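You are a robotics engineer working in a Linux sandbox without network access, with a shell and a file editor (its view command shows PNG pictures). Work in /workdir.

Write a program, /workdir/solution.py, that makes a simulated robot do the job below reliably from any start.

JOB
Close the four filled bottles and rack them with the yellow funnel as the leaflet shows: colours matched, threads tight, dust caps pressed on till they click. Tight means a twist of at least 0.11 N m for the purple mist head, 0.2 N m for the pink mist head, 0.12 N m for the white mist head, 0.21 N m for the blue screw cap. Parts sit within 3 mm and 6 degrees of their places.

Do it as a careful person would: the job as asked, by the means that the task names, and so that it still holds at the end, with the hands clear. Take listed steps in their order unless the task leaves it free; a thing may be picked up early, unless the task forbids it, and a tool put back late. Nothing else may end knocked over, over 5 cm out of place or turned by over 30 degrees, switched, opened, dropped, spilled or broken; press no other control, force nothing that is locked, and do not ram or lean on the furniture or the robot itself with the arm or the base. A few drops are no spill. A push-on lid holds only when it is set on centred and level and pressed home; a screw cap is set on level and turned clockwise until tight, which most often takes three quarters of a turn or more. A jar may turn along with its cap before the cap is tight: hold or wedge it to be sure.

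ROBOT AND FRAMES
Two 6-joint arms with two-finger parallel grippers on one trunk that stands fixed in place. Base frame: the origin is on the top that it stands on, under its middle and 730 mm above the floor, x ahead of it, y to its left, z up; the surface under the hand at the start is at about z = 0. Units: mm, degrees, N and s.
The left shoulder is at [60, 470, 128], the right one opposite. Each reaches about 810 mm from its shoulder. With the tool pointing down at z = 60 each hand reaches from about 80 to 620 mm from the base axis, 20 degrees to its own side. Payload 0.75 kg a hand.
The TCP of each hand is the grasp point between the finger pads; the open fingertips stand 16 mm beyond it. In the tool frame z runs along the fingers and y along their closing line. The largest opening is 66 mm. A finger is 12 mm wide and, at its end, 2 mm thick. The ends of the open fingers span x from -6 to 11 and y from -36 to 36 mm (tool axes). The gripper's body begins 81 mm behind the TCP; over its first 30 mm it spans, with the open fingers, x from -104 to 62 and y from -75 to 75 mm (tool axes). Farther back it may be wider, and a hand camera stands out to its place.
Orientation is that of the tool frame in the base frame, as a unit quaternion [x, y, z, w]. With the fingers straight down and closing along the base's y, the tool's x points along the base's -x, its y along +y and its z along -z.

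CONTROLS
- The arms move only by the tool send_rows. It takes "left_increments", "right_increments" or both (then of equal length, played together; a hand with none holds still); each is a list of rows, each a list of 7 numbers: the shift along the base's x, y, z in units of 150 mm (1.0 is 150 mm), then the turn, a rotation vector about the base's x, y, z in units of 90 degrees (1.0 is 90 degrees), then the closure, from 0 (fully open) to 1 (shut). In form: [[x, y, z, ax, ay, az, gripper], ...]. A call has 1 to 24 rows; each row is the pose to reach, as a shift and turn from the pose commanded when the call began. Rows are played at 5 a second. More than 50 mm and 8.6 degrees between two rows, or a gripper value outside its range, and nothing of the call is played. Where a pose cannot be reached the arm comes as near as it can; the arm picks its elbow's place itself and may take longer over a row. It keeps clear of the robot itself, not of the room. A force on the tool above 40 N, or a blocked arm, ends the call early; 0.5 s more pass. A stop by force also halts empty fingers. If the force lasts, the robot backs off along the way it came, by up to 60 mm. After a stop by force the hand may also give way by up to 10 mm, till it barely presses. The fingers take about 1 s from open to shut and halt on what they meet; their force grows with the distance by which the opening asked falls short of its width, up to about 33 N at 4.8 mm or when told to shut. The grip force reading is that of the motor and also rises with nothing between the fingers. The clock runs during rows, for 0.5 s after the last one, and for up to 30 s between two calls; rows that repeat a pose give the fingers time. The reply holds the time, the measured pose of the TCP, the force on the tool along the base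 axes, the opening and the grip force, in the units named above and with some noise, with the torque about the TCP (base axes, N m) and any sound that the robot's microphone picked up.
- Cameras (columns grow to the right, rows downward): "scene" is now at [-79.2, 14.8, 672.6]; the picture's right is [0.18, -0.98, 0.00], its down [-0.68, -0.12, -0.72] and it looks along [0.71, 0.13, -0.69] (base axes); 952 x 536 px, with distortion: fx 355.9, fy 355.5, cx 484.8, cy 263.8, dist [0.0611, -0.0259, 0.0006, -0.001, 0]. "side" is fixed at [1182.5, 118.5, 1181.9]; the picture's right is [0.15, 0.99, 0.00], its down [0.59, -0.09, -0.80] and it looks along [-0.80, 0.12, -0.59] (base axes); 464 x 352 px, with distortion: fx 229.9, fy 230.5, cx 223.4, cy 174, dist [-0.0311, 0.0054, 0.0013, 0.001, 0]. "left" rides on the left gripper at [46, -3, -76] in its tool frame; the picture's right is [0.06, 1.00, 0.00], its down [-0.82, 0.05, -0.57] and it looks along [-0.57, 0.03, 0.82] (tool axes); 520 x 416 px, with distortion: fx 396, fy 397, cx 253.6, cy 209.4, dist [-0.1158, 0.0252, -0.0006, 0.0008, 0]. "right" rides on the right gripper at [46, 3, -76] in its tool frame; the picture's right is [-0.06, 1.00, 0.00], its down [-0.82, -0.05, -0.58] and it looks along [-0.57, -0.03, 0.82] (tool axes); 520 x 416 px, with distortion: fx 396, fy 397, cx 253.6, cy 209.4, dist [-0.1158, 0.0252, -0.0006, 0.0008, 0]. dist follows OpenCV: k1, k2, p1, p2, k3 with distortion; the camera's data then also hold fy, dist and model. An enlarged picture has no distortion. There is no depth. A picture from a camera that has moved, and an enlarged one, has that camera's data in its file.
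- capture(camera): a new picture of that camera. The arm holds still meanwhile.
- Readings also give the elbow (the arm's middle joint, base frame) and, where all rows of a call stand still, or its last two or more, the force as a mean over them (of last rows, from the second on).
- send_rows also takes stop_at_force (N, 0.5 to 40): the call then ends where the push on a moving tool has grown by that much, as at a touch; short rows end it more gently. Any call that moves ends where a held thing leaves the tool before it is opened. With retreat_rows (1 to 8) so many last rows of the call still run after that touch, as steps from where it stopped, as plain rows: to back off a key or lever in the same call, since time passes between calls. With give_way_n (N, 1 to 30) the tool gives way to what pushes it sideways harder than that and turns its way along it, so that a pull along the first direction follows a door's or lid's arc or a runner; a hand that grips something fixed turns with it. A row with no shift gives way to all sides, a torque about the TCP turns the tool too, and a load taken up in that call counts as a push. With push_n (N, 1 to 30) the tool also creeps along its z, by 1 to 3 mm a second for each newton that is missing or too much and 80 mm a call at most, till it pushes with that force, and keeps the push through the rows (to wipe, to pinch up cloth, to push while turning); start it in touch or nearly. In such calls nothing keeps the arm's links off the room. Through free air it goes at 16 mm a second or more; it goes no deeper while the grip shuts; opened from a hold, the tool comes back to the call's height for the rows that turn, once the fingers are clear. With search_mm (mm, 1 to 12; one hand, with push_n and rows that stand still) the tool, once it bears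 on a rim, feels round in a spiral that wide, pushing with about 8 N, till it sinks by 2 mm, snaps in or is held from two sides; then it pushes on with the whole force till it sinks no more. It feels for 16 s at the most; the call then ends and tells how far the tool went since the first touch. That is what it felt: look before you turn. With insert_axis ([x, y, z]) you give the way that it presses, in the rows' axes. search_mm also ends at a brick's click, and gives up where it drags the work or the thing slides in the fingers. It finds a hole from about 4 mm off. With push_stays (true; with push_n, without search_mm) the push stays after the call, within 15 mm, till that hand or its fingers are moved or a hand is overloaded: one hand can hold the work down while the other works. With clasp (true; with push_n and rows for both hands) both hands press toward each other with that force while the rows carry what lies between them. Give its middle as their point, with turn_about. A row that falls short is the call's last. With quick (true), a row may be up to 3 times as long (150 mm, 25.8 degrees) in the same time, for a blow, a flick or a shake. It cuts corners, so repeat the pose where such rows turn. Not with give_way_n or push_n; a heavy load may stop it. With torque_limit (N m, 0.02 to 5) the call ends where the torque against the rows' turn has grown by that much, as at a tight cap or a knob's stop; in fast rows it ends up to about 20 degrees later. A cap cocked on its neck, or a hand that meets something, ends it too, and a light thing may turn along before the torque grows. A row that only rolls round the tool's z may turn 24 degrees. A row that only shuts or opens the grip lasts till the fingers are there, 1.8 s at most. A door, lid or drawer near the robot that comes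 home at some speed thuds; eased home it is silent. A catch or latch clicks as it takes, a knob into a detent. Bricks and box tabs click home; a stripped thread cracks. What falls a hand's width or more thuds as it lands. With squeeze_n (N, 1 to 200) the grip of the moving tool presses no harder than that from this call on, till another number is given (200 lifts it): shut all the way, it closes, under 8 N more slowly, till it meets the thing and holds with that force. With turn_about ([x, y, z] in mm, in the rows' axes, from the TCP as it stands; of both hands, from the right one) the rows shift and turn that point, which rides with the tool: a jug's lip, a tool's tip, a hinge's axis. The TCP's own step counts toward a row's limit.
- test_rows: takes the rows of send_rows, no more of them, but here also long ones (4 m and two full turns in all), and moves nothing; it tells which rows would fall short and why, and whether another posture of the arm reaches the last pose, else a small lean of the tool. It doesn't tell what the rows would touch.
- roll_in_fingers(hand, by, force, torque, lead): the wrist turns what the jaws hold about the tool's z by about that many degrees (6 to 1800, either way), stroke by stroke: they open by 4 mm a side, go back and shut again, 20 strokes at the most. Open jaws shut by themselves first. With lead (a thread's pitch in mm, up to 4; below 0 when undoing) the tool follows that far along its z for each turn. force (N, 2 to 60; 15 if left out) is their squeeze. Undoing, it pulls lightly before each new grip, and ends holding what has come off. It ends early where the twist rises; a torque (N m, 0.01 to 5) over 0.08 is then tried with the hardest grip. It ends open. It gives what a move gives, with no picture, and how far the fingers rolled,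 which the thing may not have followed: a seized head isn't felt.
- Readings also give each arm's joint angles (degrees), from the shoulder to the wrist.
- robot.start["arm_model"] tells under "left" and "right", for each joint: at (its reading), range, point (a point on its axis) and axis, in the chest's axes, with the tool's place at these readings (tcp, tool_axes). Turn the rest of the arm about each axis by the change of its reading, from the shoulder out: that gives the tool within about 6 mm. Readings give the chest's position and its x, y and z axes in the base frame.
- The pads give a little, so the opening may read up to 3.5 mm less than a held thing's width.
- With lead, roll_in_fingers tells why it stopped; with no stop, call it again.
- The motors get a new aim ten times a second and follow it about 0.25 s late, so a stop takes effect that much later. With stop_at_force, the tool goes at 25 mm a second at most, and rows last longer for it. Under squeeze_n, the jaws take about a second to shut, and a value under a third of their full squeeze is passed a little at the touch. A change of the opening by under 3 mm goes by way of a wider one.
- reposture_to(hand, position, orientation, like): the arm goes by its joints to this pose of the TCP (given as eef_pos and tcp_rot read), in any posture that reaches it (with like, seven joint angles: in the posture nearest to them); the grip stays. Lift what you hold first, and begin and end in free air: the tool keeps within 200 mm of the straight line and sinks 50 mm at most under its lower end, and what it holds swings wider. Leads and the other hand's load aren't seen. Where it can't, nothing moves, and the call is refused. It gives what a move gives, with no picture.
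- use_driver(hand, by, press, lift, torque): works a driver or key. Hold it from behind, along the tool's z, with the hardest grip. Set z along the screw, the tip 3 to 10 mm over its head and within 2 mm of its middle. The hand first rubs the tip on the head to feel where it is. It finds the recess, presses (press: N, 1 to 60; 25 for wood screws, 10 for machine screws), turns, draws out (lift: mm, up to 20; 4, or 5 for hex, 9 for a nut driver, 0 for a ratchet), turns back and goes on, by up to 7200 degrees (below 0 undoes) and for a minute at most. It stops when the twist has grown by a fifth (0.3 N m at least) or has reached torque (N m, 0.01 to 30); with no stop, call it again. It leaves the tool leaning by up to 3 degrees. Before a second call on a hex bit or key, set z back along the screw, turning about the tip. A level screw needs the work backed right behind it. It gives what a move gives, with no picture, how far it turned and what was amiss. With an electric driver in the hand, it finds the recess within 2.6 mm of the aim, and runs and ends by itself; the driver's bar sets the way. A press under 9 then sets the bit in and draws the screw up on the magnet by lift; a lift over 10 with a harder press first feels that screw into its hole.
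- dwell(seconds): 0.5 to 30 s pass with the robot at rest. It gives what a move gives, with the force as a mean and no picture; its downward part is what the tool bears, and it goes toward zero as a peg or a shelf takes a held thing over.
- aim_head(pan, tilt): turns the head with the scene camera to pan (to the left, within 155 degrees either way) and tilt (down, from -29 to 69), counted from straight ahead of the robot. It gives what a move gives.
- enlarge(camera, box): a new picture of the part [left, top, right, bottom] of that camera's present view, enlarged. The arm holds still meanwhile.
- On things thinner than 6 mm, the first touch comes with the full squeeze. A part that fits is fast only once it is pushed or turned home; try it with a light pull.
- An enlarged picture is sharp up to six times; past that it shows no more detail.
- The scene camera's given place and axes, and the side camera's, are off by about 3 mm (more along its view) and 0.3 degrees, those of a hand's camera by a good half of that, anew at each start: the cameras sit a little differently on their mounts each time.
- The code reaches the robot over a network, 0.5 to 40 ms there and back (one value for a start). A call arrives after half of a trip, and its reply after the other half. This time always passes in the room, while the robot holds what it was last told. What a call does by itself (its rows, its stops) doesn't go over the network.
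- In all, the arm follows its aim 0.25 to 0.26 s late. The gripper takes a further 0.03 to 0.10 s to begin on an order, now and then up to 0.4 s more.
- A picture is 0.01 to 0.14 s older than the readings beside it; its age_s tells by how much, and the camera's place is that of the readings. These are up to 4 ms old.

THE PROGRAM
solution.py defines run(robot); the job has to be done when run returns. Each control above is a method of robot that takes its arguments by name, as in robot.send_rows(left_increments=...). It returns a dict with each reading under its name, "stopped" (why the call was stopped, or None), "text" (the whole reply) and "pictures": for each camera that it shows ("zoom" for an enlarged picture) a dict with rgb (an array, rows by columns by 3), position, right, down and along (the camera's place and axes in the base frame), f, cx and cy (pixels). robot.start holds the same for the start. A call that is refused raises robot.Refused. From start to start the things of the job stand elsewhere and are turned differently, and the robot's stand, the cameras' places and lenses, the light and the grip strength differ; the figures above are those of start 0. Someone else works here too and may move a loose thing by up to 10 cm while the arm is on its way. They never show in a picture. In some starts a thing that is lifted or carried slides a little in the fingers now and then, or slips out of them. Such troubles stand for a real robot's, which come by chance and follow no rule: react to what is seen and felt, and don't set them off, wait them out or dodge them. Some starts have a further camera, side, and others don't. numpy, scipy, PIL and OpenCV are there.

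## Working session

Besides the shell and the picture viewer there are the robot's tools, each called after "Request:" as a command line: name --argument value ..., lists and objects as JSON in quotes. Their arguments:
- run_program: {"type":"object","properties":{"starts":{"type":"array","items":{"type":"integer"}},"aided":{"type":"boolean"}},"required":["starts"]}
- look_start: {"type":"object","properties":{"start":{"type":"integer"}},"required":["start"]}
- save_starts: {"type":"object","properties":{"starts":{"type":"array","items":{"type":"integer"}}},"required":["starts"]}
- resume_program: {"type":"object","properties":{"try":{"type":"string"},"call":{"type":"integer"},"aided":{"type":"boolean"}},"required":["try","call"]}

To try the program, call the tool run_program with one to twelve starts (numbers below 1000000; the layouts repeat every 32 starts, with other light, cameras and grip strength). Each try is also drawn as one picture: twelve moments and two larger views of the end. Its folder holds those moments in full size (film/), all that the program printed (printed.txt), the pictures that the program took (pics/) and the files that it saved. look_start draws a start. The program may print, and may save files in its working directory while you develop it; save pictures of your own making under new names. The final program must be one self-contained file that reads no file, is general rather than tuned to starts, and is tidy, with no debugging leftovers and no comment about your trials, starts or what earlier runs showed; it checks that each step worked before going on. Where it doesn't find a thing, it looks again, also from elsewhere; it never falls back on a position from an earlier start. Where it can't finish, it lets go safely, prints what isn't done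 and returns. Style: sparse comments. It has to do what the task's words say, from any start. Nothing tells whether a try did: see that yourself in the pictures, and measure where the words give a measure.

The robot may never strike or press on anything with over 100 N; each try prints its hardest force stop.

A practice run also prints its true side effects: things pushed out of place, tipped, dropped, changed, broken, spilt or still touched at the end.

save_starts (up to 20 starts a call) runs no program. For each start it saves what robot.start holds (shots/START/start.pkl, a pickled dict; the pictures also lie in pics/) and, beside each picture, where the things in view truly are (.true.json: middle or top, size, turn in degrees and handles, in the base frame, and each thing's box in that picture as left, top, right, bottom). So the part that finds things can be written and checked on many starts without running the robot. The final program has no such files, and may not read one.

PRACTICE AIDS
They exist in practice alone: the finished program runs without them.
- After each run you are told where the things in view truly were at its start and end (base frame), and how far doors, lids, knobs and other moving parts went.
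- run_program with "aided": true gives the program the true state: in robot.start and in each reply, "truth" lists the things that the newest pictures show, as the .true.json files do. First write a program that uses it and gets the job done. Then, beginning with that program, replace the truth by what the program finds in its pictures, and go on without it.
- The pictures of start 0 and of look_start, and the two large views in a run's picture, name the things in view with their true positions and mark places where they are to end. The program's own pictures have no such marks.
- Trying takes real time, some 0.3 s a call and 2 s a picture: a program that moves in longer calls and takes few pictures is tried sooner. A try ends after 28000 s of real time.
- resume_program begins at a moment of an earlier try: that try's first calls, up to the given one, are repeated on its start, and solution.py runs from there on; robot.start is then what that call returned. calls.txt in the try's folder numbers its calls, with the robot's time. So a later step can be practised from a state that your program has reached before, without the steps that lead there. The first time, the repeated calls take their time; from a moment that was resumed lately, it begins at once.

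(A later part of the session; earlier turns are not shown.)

```bash
cd /workdir && wc -l src/*.py dev/*.py && cat build.sh
```

```text
    75 src/00_head.py
   158 src/10_arm.py
   292 src/20_view.py
   223 src/25_parts.py
   238 src/30_bot.py
   128 src/40_look.py
   394 src/45_find.py
   219 src/50_hands.py
   202 src/60_job.py
     0 src/99_run.py
    16 dev/aid.py
    25 dev/ca.py
     7 dev/cache.py
    23 dev/cal1.py
    25 dev/cal2.py
    47 dev/cal3.py
    45 dev/cal4.py
    33 dev/cal5.py
  1929 dev/core.py
    14 dev/d1.py
    12 dev/e1.py
    11 dev/e2.py
    17 dev/e3.py
    13 dev/e4.py
    16 dev/e5.py
    17 dev/e6.py
    26 dev/e7.py
     9 dev/e8.py
     9 dev/ed.py
    27 dev/fr1.py
    23 dev/fr2.py
    24 dev/geo.py
    32 dev/h1.py
    20 dev/hk.py
    32 dev/k1.py
    34 dev/k2.py
    24 dev/kin.py
    27 dev/lay.py
    14 dev/ld.py
     9 dev/lg.py
    57 dev/lib0.py
    10 dev/mont.py
    38 dev/pl.py
    12 dev/pl2.py
    19 dev/rec.py
    28 dev/rep.py
    22 dev/shp.py
    13 dev/sv.py
    15 dev/t1.py
    22 dev/th.py
    11 dev/tile.py
    99 dev/tr.py
    13 dev/tt.py
    12 dev/tv.py
    61 dev/vis0.py
    41 dev/vv.py
    37 dev/x1.py
    17 dev/x2.py
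    29 dev/x3.py
    84 dev/x4.py
    26 dev/x5.py
    81 dev/x6.py
    69 dev/x7.py
    15 dev/x8.py
    27 dev/x9.py
     3 dev/xa.py
    57 dev/xb.py
    69 dev/xc.py
  5476 total
#!/bin/bash
cd /workdir; cat src/[0-8]*.py ${@:-src/99_run.py} > solution.py; cat src/[0-8]*.py > dev/core.py; python3 -m py_compile solution.py
```

```bash
cd /workdir && cat src/00_head.py src/25_parts.py src/30_bot.py
```

```text
"""Racks and closes four bottles in the leaflet's order. Units: mm, radians, N."""
import collections
import itertools

import cv2
import numpy as np
from scipy.linalg import eigh
from scipy.sparse.csgraph import dijkstra
from scipy.spatial import cKDTree
from scipy.spatial.transform import Rotation

UP = np.array([0.0, 0.0, 1.0])
DOWN = np.diag([-1.0, 1.0, -1.0])
rad = np.radians


class Trouble(Exception):
    """A step did not work."""


class Lost(Trouble):
    """A part is not where it should be."""


def norm(v):
    return np.linalg.norm(v, axis=-1)


def unit(v):
    v = np.asarray(v, float)
    return v / (norm(v)[..., None] + 1e-12)


def vec(*v):
    return np.array(v, float)


def flip(R):
    return np.swapaxes(R, -1, -2)


def apply(R, v):
    return (R @ np.asarray(v, float)[..., None])[..., 0]


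def turn(w):
    w = np.array(w, float)
    return Rotation.from_rotvec(w.reshape(-1, 3)).as_matrix().reshape(w.shape + (3,))


def turn_of(R):
    return Rotation.from_matrix(R.reshape(-1, 3, 3)).as_rotvec().reshape(R.shape[:-1])


def about(axis, angle):
    angle = np.asarray(angle, float)
    i, j = (axis + 1) % 3, (axis + 2) % 3
    R = np.zeros(angle.shape + (3, 3))
    R[..., axis, axis] = 1
    R[..., i, i] = R[..., j, j] = np.cos(angle)
    R[..., j, i] = np.sin(angle)
    R[..., i, j] = -R[..., j, i]
    return R


def swing(a, b):
    """The least rotation that takes direction a to direction b."""
    w = np.cross(a, b)
    return turn(unit(w) * np.arctan2(norm(w), np.sum(a * b, -1))[..., None])


def angle_between(a, b):
    return np.degrees(np.arccos(np.clip(np.sum(unit(a) * unit(b), -1), -1, 1)))


# ---------------------------------------------------------------- the parts and the room they take

def frame(axis):
    return swing(UP, axis + vec(1e-9, 0, 0))


PLAIN, OWN, LIQUID = range(3)


class Shape:
    """A solid of revolution, described by cylinders that enclose it (radius, from, to), its walls
    (from, to, both radii, paint) and its rims (height, radius, rounding, which end, paint).
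    A throat (height, radius) is an inner rim that shows through the open top."""

    def __init__(self, stack, walls=(), rims=(), opaque=False, tilts=(0,), middle=None, throat=None):
        self.stack, self.opaque, self.tilts = stack, opaque, tilts
        self.radius, _, self.height = np.max(stack, 0)
        self.middle = middle or self.height / 2
        around = about(2, np.arange(12) * np.pi / 6)[:, :, 0]
        self.skin = np.concatenate([around * r + UP * z for r, z0, z1 in stack
                                    for z in np.linspace(z0, z1, int((z1 - z0) / 18) + 2)])
        step = 1.5 + self.radius / 10
        marks, slopes, discs = [], [], []
        for z0, z1, r0, r1, paint in walls:
            count = int(np.hypot(z1 - z0, r1 - r0) / step) + 1
            slopes.append(unit(vec(z1 - z0, r0 - r1)))
            discs += list(np.linspace((r0, z0), (r1, z1), 3))
            marks += [(r0 + (r1 - r0) * k, z0 + (z1 - z0) * k, 0, side, *slopes[-1], 0, paint)
                      for side in (-1, 1) for k in (np.arange(count) + 0.5) / count]
        for z, r, rounding, end, paint in rims:
            slope = slopes[np.argmin([abs(wall[int(end > 0)] - z) for wall in walls])]
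            marks += [(r - rounding, z - end * rounding, rounding, a, *slope, end, paint)
                      for a in np.linspace(0, 2 * np.pi, int(6.3 * r / step), False)]
        outer = len(marks)
        if throat:
            marks += [(*throat[::-1], 0, a, 1, 0, 1, PLAIN) for a in np.linspace(0, 2 * np.pi, 24, False)]
        self.marks, self.discs, self.inner = vec(*marks), vec(*discs).T, np.arange(len(marks)) >= outer

    def contour(self, p, axis, eye, which=slice(None)):
        """Points of the edges seen from the eye, their outward directions, their weights and their paints."""
        r, z, rounding, angle, out, up, end, paint = self.marks[which].T
        height = np.sum((eye - p) * axis, -1)[..., None]
        toward = eye - p - axis * height + 1e-6
        far, rim = norm(toward)[..., None], end != 0
        grazing = (r - up * (height - z) / out) / far
        angle = np.where(rim, angle, angle * np.arccos(grazing.clip(-1, 1)))
        cos, sin = np.cos(angle), np.sin(angle)
        radial = np.stack([cos, sin, 0 * cos], -1)
        X = radial * r[:, None] + UP * z[:, None]
        sight = np.stack([far, 0 * far, height], -1) - X
        normal = radial * out[:, None] + UP * up[:, None]
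        along = np.where(rim[:, None], radial[..., [1, 0, 2]] * (-1, 1, 0), UP * out[:, None] - radial * up[:, None])
        across = np.cross(along, unit(sight))
        wall_seen, end_seen = np.sum(normal * sight, -1) > 0, end * sight[..., 2] > 0
        crease = rim & wall_seen & end_seen
        shown = np.where(rounding > 5, wall_seen != end_seen, wall_seen | end_seen & (self.opaque | (z > self.height - 1)))
        weight = norm(across) * np.where(rim, shown, np.abs(grazing) < 1)
        outward = normal * ~(crease & (not self.opaque))[..., None] + UP * end[:, None]
        across = unit(across) * np.sign(np.sum(across * outward, -1))[..., None]
        X = X + np.where(crease[..., None], unit(outward), across) * rounding[:, None]
        paint = np.broadcast_to(paint, weight.shape)
        if self.opaque:
            t = (self.discs[1] - z[:, None]) / (sight[..., 2:] + 1e-9)
            x, y = ((X + across * 0.8)[..., k, None] + sight[..., k, None] * t for k in (0, 1))
            covered = x * x + y * y < self.discs[0] ** 2
            behind = covered & (t > 0) & (np.abs(self.discs[1] - z[:, None]) > 2)
            weight = weight * np.where(self.inner[which], behind[..., -1], ~behind.any(-1))
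            paint = paint * ~(crease | covered.any(-1))
        axes = np.stack([unit(toward), np.cross(axis, unit(toward)), axis + 0 * toward], -2)
        return p[..., None, :] + X @ axes, across @ axes, weight, paint.astype(int)


def bottle(radius, band, shoulder, rounding, collar, neck, height, hem=OWN):
    wide = radius + 0.2
    walls = [(2, band[0], radius, radius, LIQUID), (*band, wide, wide, OWN),
             (band[1], shoulder, radius, radius, PLAIN), (collar + 2, height, neck, neck, PLAIN)]
    rims = [(0, radius, radius / 7, -1, LIQUID), (band[0], wide, 0, -1, hem), (band[1], wide, 0, 1, hem),
            (shoulder + rounding, radius, rounding, 1, PLAIN), (height, neck, 0, 1, PLAIN)]
    return Shape([(radius, 0, collar - 3), (neck + 1, collar - 3, height)], walls, rims, False, (0, 35, 90), height / 3)


def cap(radius, foot, height, stack=(), tilts=(0, 25, 90)):
    return Shape([*stack, (radius, foot, height)], [(foot, height, radius, radius, OWN)],
                 [(foot, radius, 0, -1, OWN), (height, radius, 0.7, 1, OWN)], True, tilts, (foot + height) / 2)


def mist_head(foot, stem, tilts):
    walls = [(foot + z0, foot + z1, r, r, OWN) for z0, z1, r in ((0, 13.9, 10.5), (14, 19.8, 8.4), (20, 32.7, 6))]
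    rims = [(foot, 10.5, 0, -1, OWN)] + [(z, r, 0.8, 1, OWN) for _, z, r, _, _ in walls]
    return Shape([(stem, 0, foot), (10.5, foot, foot + 14), (8.4, foot + 14, foot + 33)], walls, rims, True, tilts, foot + 14)


SLIM = bottle(16, (45.3, 62.7), 69, 8, 78.5, 8.8, 92)
STOUT = bottle(19.1, (45.8, 63.3), 70, 9, 80.5, 8.8, 94)
REFILL = bottle(26.8, (38, 84), 104, 21, 126, 10.8, 140, PLAIN)
FUNNEL = Shape([(5.9, 0, 26), (15, 26, 40), (26, 40, 60)],
               [(0, 24, 5.1, 5.9, OWN), (24, 55.3, 5.9, 25.6, OWN), (55.3, 60, 25.6, 25.6, OWN)],
               [(55.3, 25.6, 0, -1, OWN), (60, 25.6, 0, 1, OWN)], True, (0, 68, 180), 50, (24, 4.2))
HEAD = mist_head(72, 1.5, (85,))
DUST_CAP = cap(9.5, 0, 22)
SCREW_CAP = cap(12.8, 0, 15)
SPARE_SPRAYER = mist_head(81, 19, (0,))
SUPPLY_BOTTLE = cap(13, 143, 163, [(32, 0, 143)], (0,))
PLAIN_SHAPES = FUNNEL, HEAD, DUST_CAP, SCREW_CAP
COLOURS = "purple", "pink", "white"
WANTED = [("refill bottle", REFILL), ("purple-banded bottle", SLIM), ("pink-banded bottle", SLIM),
          ("white-banded bottle", STOUT), ("yellow funnel", FUNNEL), ("blue screw cap", SCREW_CAP),
          *[(colour + " mist head", HEAD) for colour in COLOURS], *[(colour + " dust cap", DUST_CAP) for colour in COLOURS]]
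BYSTANDERS = [("green-capped supply", SUPPLY_BOTTLE),
              *[(colour + " spare sprayer", SPARE_SPRAYER) for colour in COLOURS + ("green", "blue")]]


class Part:
    """A loose thing; p is the middle of its foot, and its axis points to its top."""

    def __init__(self, name, shape, p=None, axis=UP):
        self.name, self.shape, self.p, self.axis = name, shape, p, axis
        self.colour = name.split()[0].split("-")[0].replace("refill", "label")
        self.merit, self.ends_known = 0.0, False

    def moved(self, p, axis):
        return Part(self.name, self.shape, p, axis)

    def at(self, height):
        return self.p + self.axis * height

    def middle(self):
        return self.at(self.shape.middle)

    def distance(self, X):
        X = X - self.p
        along = X @ self.axis
        out = np.sqrt(np.maximum(np.sum(X * X, -1) - along ** 2, 0))
        gaps = [(out - r, np.maximum(z0 - along, along - z1)) for r, z0, z1 in self.shape.stack]
        return np.min([np.hypot(np.maximum(a, 0), np.maximum(b, 0)) + np.minimum(np.maximum(a, b), 0)
                       for a, b in gaps], 0)

    def hides(self, X, eye, margin=0.0):
        R = frame(self.axis)
        x, y, z = np.moveaxis((X - self.p) @ R, -1, 0)
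        dx, dy, dz = np.moveaxis((eye - X) @ R + 1e-9, -1, 0)
        nearest = -(x * dx + y * dy) / (dx * dx + dy * dy)
        hidden = np.zeros(x.shape, bool)
        for r, z0, z1 in self.shape.stack:
            a, b = ((z0 - margin - z) / dz).clip(0, 1), ((z1 + margin - z) / dz).clip(0, 1)
            t = np.clip(nearest, np.minimum(a, b), np.maximum(a, b))
            hidden |= (a != b) & (np.hypot(x + dx * t, y + dy * t) < r + margin)
        return hidden

    def bounds(self):
        ends = np.array([self.p, self.at(self.shape.height)])
        return ends.min(0) - self.shape.radius, ends.max(0) + self.shape.radius


def post(x, y, radius, height):
    return Part("post", Shape([(radius, 0, height)]), vec(x, y, 0))


# Cross-sections of a finger along the tool's z: from x, to x, thickness.
FINGER = vec((16, -6, 6, 2.5), (0, -11, 10, 7), (-20, -18, 14, 14), (-45, -27, 20, 24), (-62, -27, 20, 27),
             (-80, -18, 18, 30))
# Balls that cover the gripper's body and cameras: x, y, z, radius.
PALM = vec(*[(x, y, -89, 13) for x in (-13, 10) for y in np.linspace(-63, 63, 9)], (-83, 0, -114, 30),
           (-48, 0, -125, 22), (48, 0, -82, 16), (0, 0, -125, 36), (0, 0, -160, 36), (0, 0, -200, 38))
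TIP_POINTS = 36


def finger_points(gap):
    out = []
    for z in 16, 8, -1, -10, -20, -32, -45, -62, -78:
        x0, x1, thick = (np.interp(-z, -FINGER[:, 0], FINGER[:, k]) for k in (1, 2, 3))
        out += [(x, side * (gap / 2 + y), z) for x in (x0, (x0 + x1) / 2, x1) for y in (0, thick) for side in (-1, 1)]
    return vec(*out)


def arm_balls(arm, q, gap):
    """Centres and radii of balls that cover an arm, fingers first."""
    own = np.vstack([finger_points(gap), PALM[:, :3]])
    p, R = arm.true(q)
    wrist = p - R[..., 2] * arm.hand
    elbow = arm.chain(q + arm.errors[:6])[2]
    k = np.linspace(0.14, 1, 7)[:, None]
    links = [wrist[..., None, :] + (elbow - wrist)[..., None, :] * k,
             elbow[..., None, :] + (arm.shoulder - elbow)[..., None, :] * k[:4]]
    radii = np.r_[np.zeros(len(own) - len(PALM)), PALM[:, 3], 34, 32, 32, 32, 36, 42, 46, [42] * 4]
    return np.concatenate([p[..., None, :] + own @ flip(R)] + links, -2), radii


def arm_room(X):
    """How clear the balls of an arm are of its own forearm and of the table's ends."""
    camera = (norm(X[..., -17, None, :] - X[..., -11:-7, :]).min(-1) - 52) * 3
    return np.minimum(camera, 640 - np.abs(X[..., 1]).max(-1))


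class Balls:
    def __init__(self, centres, radii):
        self.centres, self.radii = centres, radii
        self.tree = cKDTree(centres)

    def bounds(self):
        return self.centres.min(0) - 45, self.centres.max(0) + 45

    def distance(self, X):
        gaps, nearest = self.tree.query(X, 6, distance_upper_bound=140)
        return (gaps - np.r_[self.radii, 0][nearest]).min(-1)


def clearance(X, radii, obstacles, most=30.0, table=True):
    """Least distance, up to 'most', from each set of balls to the obstacles and the table."""
    flat = X.reshape(-1, 3)
    radii = np.broadcast_to(radii, X.shape[:-1]).reshape(-1)
    gap = np.minimum(flat[:, 2] - radii, most) if table else np.full(len(flat), most)
    x, y, z = np.ascontiguousarray(flat.T)
    reach = radii + most
    for obstacle in obstacles:
        lo, hi = obstacle.bounds()
        near = np.flatnonzero((z - reach < hi[2]) & (y - reach < hi[1]) & (y + reach > lo[1]))
        near = near[(x[near] - reach[near] < hi[0]) & (x[near] + reach[near] > lo[0])]
        if len(near):
            gap[near] = np.minimum(gap[near], obstacle.distance(flat[near]) - radii[near])
    return gap.reshape(X.shape[:-1]).min(-1)


# ---------------------------------------------------------------- moving

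LEVERS = vec(450, 450, 330, 200, 200, 70)


def line(p0, R0, p1, R1, step=8.0):
    w = turn_of(R1 @ R0.T)
    k = np.linspace(0, 1, int(max(norm(p1 - p0) / step, norm(w) / rad(step / 3))) + 2)[1:, None]
    return p0 + (p1 - p0) * k, turn(w * k) @ R0


def joint_line(a, b, step=15.0):
    return a + (b - a) * np.linspace(0, 1, int(norm((b - a) * LEVERS) / step) + 2)[1:, None]


class Mover:
    """The robot's controls in terms of true poses, and paths that keep clear of what is known."""

    def __init__(self, robot):
        self.robot = robot
        self.reply = robot.start
        self.left, self.right = self.arms = [Arm(name, robot.start) for name in ("left", "right")]
        self.rack, self.board, self.leaflet = make_rack(), make_board(), make_leaflet()
        self.fixtures = [self.rack, self.board]
        self.furniture = [post(0, 0, 55, 700)] + [post(*arm.shoulder[:2], r, h) for arm in self.arms
                                                  for r, h in ((110, 45), (62, 150))]
        self.wanted = [Part(name, shape) for name, shape in WANTED]
        self.parts = {part.name: part for part in self.wanted + [Part(name, shape) for name, shape in BYSTANDERS]}
        self.done = set()
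        self.scene, self.casts = None, {}
        self.heard = ""
        self.random = np.random.default_rng(0)

    def call(self, control, **arguments):
        reply = getattr(self.robot, control)(**arguments)
        self.reply = {**self.reply, **reply}
        for arm in self.arms:
            arm.read(self.reply)
            if arm.held:
                self.carry_along(arm)
        self.heard += reply["text"]
        return reply

    def carry_along(self, arm):
        p, R = arm.pose()
        arm.held.p, arm.held.axis = p + R @ arm.grip[0], R @ arm.grip[1]

    def other(self, arm):
        return self.left if arm is self.right else self.right

    def send(self, arm, commands, **options):
        """Plays joint commands as rows; gives the reason for a stop, if any."""
        for part in np.array_split(np.array(commands), -(-len(commands) // 24)):
            p0, R0 = arm.chain(arm.command)[:2]
            p, R = arm.chain(part)[:2]
            w = turn_of(R @ R0.T)
            for k in range(1, len(w)):
                other_way = w[k] - 2 * np.pi * unit(w[k])
                if norm(other_way - w[k - 1]) < norm(w[k] - w[k - 1]):
                    w[k] = other_way
            rows = np.c_[(p - p0) / 150, w / (np.pi / 2), np.full(len(p), arm.closure)]
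            stopped = self.call("send_rows", **{arm.name + "_increments": rows.tolist()}, **options)["stopped"]
            arm.command = part[-1]
            if stopped:
                arm.sense_command()
            if arm.held and (arm.gap < 4 or "left the tool" in str(stopped)):
                part, arm.held = arm.held, None
                raise Lost("the %s has slipped out of the fingers" % part.name)
            if stopped:
                return stopped
        return None

    def follow(self, arm, path, speed=200.0, rest=True, free=True, **options):
        """Moves along joint readings, leading each joint by its friction; at rest the lead is taken back."""
        path = np.vstack([arm.q, path])
        stick, droop = arm.give(path)
        lead, run = [np.clip((arm.command + droop[0] - arm.q) / stick[0], -0.99, 0.99)], np.zeros(6)
        for change in np.diff(path, axis=0):
            run = np.where(run * change < 0, change, run + change)
            lead.append(np.where(np.abs(run) * LEVERS > 0.3, np.sign(run), lead[-1]))
        commands = path + lead * stick - droop
        commands[0] = arm.command
        p, R = arm.chain(commands)[:2]
        cost = np.maximum(norm(np.diff(p, axis=0)) / min(speed / 5, 45),
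                          norm(turn_of(R[1:] @ flip(R[:-1]))) / rad(min(2 + speed / 25, 8)))
        along = np.r_[0, np.cumsum(cost + 1e-6)]
        count = int(np.ceil(along[-1]))
        marks = np.linspace(0, 1, count + 1)[1:] if count < 3 else np.arange(0.5, count + 1).clip(0, count) / count
        rows = list(np.array([np.interp(marks * along[-1], along, c) for c in commands.T]).T)
        if rest:
            rows += [rows[-1], rows[-1] - lead[-1] * stick[-1]]
        stopped = self.send(arm, rows, **options)
        if free and not stopped and (not rest or abs(arm.force[2]) < 5):
            moved = np.abs(lead[-1]) == 1
            short = (path[-1] - arm.q) * lead[-1]
            if rest and np.abs(path - path[0]).max() < rad(8):
                turned = moved & (lead[-1] * arm.heading < 0)
                arm.stickiness = np.clip(arm.stickiness + turned * (0.15 * short / stick[-1]).clip(-0.1, 0.1), 0.6, 1.6)
            arm.command = arm.command - moved * short * lead[-1]
            arm.heading = np.where(moved, lead[-1], arm.heading)
        return stopped

    def straight(self, arm, p, R, speed=120.0, **options):
        path, room = arm.joints_for(*line(*arm.pose(), p, R))
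        if room[-1] < 0 or np.abs(np.diff(np.vstack([arm.q, path]), axis=0)).max() > rad(25):
            raise Trouble("the %s hand cannot move straight there" % arm.name)
        return self.follow(arm, path, speed, **options)

    def glide(self, arm, p, R, speed=120.0, **options):
        """A straight move that should meet nothing."""
        stopped = self.straight(arm, p, R, speed, **options)
        if stopped:
            raise Trouble("the %s hand was stopped: %s" % (arm.name, stopped))

    def settle(self, arm, p, R, within=0.8, tries=4, beyond=np.zeros(3)):
        """Corrects the pose with the fewest joints, till the tool's point 'beyond' is within the tolerance."""
        for _ in range(tries):
            now_p, now_R = arm.pose()
            miss = np.r_[p - now_p + (R - now_R) @ beyond, turn_of(R @ now_R.T) * 50]
            if norm(miss[:3]) < within and norm(miss[3:]) < 1:
                break
            near_p, near_R = arm.true(arm.q + np.diag(1 / LEVERS))
            J = np.c_[near_p - now_p + (near_R - now_R) @ beyond, turn_of(near_R @ now_R.T) * 50].T
            used = vec(*itertools.product((0, 1), repeat=6))[1:]
            steps = apply(np.linalg.pinv(J * used[:, None], 1e-3), miss)
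            cost = norm(steps @ J.T - miss) ** 2 + used @ vec(0.15, 0.3, 0.2, 0.1, 0.1, 0.02) + 0.01 * norm(steps) ** 2
            self.follow(arm, [arm.q + steps[cost.argmin()] / LEVERS])

    def bear(self, arm, push, q=None, rows=2):
        """Has the tool push with this force (none: relax) where it is, or at the readings q."""
        arm.sense_command()
        q = arm.q if q is None else q
        aim = q - arm.give(q)[1] + arm.strain(q, push)
        ramp = arm.command + (aim - arm.command) * np.linspace(0, 1, rows + 1)[1:, None]
        return self.send(arm, list(ramp) + [aim])

    def roll(self, arm, to, step=22.0, sink=0.0, **options):
        """Turns the last joint to an angle (degrees) while the tool sinks along its axis."""
        p, R = arm.chain(arm.q)[:2]
        change = arm.solve(p + R[:, 2] * sink, R)[0] - arm.q
        change[5] = rad(to) - arm.command[5]
        k = np.linspace(0, 1, int(abs(change[5]) / rad(step)) + 2)[1:, None]
        return self.send(arm, arm.command + change * k, **options)

    def fingers(self, arm, gap, **options):
        arm.closure = float(np.clip(1 - gap / 66, 0, 1))
        self.send(arm, [arm.command], **options)

    def placed(self):
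        return [part for part in self.parts.values() if part.p is not None]

    def obstacles(self, arm, skip=()):
        other = self.other(arm)
        known = self.fixtures + [self.leaflet] + self.furniture + self.placed()
        return [k for k in known if k not in skip and k is not arm.held] + [Balls(*arm_balls(other, other.q, other.gap))]

    def hand_room(self, arm, q, gap, obstacles):
        X, radii = arm_balls(arm, q, gap)
        return np.minimum(clearance(X, radii, obstacles), arm_room(X))

    def load_room(self, arm, q, obstacles):
        p, R = arm.true(q)
        skin = arm.held.shape.skin @ frame(arm.grip[1]).T + arm.grip[0]
        return clearance(p[..., None, :] + skin @ flip(R), 0, obstacles)

    def route(self, arm, goal):
        """A clear way through joint space, on which a held bottle stays upright."""
        obstacles = self.obstacles(arm)
        gap = max(arm.gap, 66 * (1 - arm.closure))
        ends = np.array([arm.q, goal])
        end_p, end_R = arm.true(ends)

        def room(q):
            free = self.hand_room(arm, q, gap, obstacles)
            if arm.held is None:
                return free
            tilt, allowed = (angle_between(apply(R, arm.grip[1]), UP) for R in (arm.true(q)[1], end_R))
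            spills = (not arm.held.shape.opaque) & (tilt > max(15, allowed.max() + 2))
            return np.where(spills, -9, np.minimum(free, self.load_room(arm, q, obstacles)))

        end_room = room(ends)
        for want, count in (20, 120), (12, 400), (6, 800):
            nodes = self.waypoints(arm, ends, count)
            nodes = np.vstack([ends, nodes[room(nodes) > want][:20 + count // 6]])
            spans = (nodes - nodes[:, None]) * LEVERS
            cost = norm(spans) + 80
            clear = np.eye(len(nodes), dtype=bool)
            for _ in range(count // 3):
                length, after = dijkstra(cost, indices=1, return_predecessors=True)
                if length[0] > 1e5:
                    break
                way = [0]
                while way[-1] != 1:
                    way.append(after[way[-1]])
                for a, b in zip(way, way[1:]):
                    if not clear[a, b]:
                        q = joint_line(nodes[a], nodes[b], want + 4)
                        needed = end_room - 1 + 0.12 * norm(arm.true(q)[0][:, None] - end_p)
                        spare = room(q) - np.minimum(needed.min(1), want)
                        clear[a, b] = spare.min() >= 0
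                        if not clear[a, b]:
                            to_bad = ((q[spare.argmin()] - nodes) * LEVERS)[:, None]
                            k = (np.sum(to_bad * spans, -1) / (norm(spans) ** 2 + 1e-9)).clip(0, 1)
                            cost[(norm(to_bad - spans * k[..., None]) < min(1 - 2 * spare.min(), 50)) & ~clear] = 1e6
                            break
                else:
                    return nodes[way]
        raise Trouble("no clear way for the %s hand" % arm.name)

    def waypoints(self, arm, ends, count):
        """Joints for poses above both ends, and for random ones between them."""
        k = np.r_[np.arange(24)[:, None] % 2, self.random.uniform(-0.2, 1.2, (count, 1)).clip(0, 1)]
        p, R = arm.true(ends[0] + (ends[1] - ends[0]) * k)
        spread = self.random.uniform(0.1, 1, k.shape) * (np.arange(len(k)) >= 24)[:, None]
        p = p + self.random.normal((0, 0, 90), (90, 90, 60), p.shape) * spread
        lifts = np.tile(np.repeat([35, 70, 105, 140, 190, 250], 2), 2)[:, None]
        p[:24] += lifts * (UP + unit((arm.shoulder - p[:24]) * (1, 1, 0)) * np.repeat([0, 0.4], 12)[:, None])
        if arm.held is not None and not arm.held.shape.opaque:
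            R[24:] = swing(apply(R[24:], arm.grip[1]), UP) @ R[24:]
        q, room = arm.joints_for(p, turn(self.random.normal(0, (0.15, 0.15, 0.5), p.shape) * spread) @ R)
        return q[room > 0]

    def travel(self, arm, goal, rest=True):
        way = self.route(arm, goal)
        for k in range(1, len(way)):
            stopped = self.follow(arm, joint_line(arm.q, way[k]), 220, rest and k == len(way) - 1)
            if stopped:
                raise Trouble("the %s hand was stopped on its way: %s" % (arm.name, stopped))

    def parking(self, arm):
        return arm.shoulder + vec(220, np.sign(arm.shoulder[1]) * 30, 200)

    def park(self, arm):
        p = self.parking(arm)
        if norm(arm.pose()[0] - p) > 40:
            self.travel(arm, arm.joints_for(p, DOWN)[0], rest=False)
```

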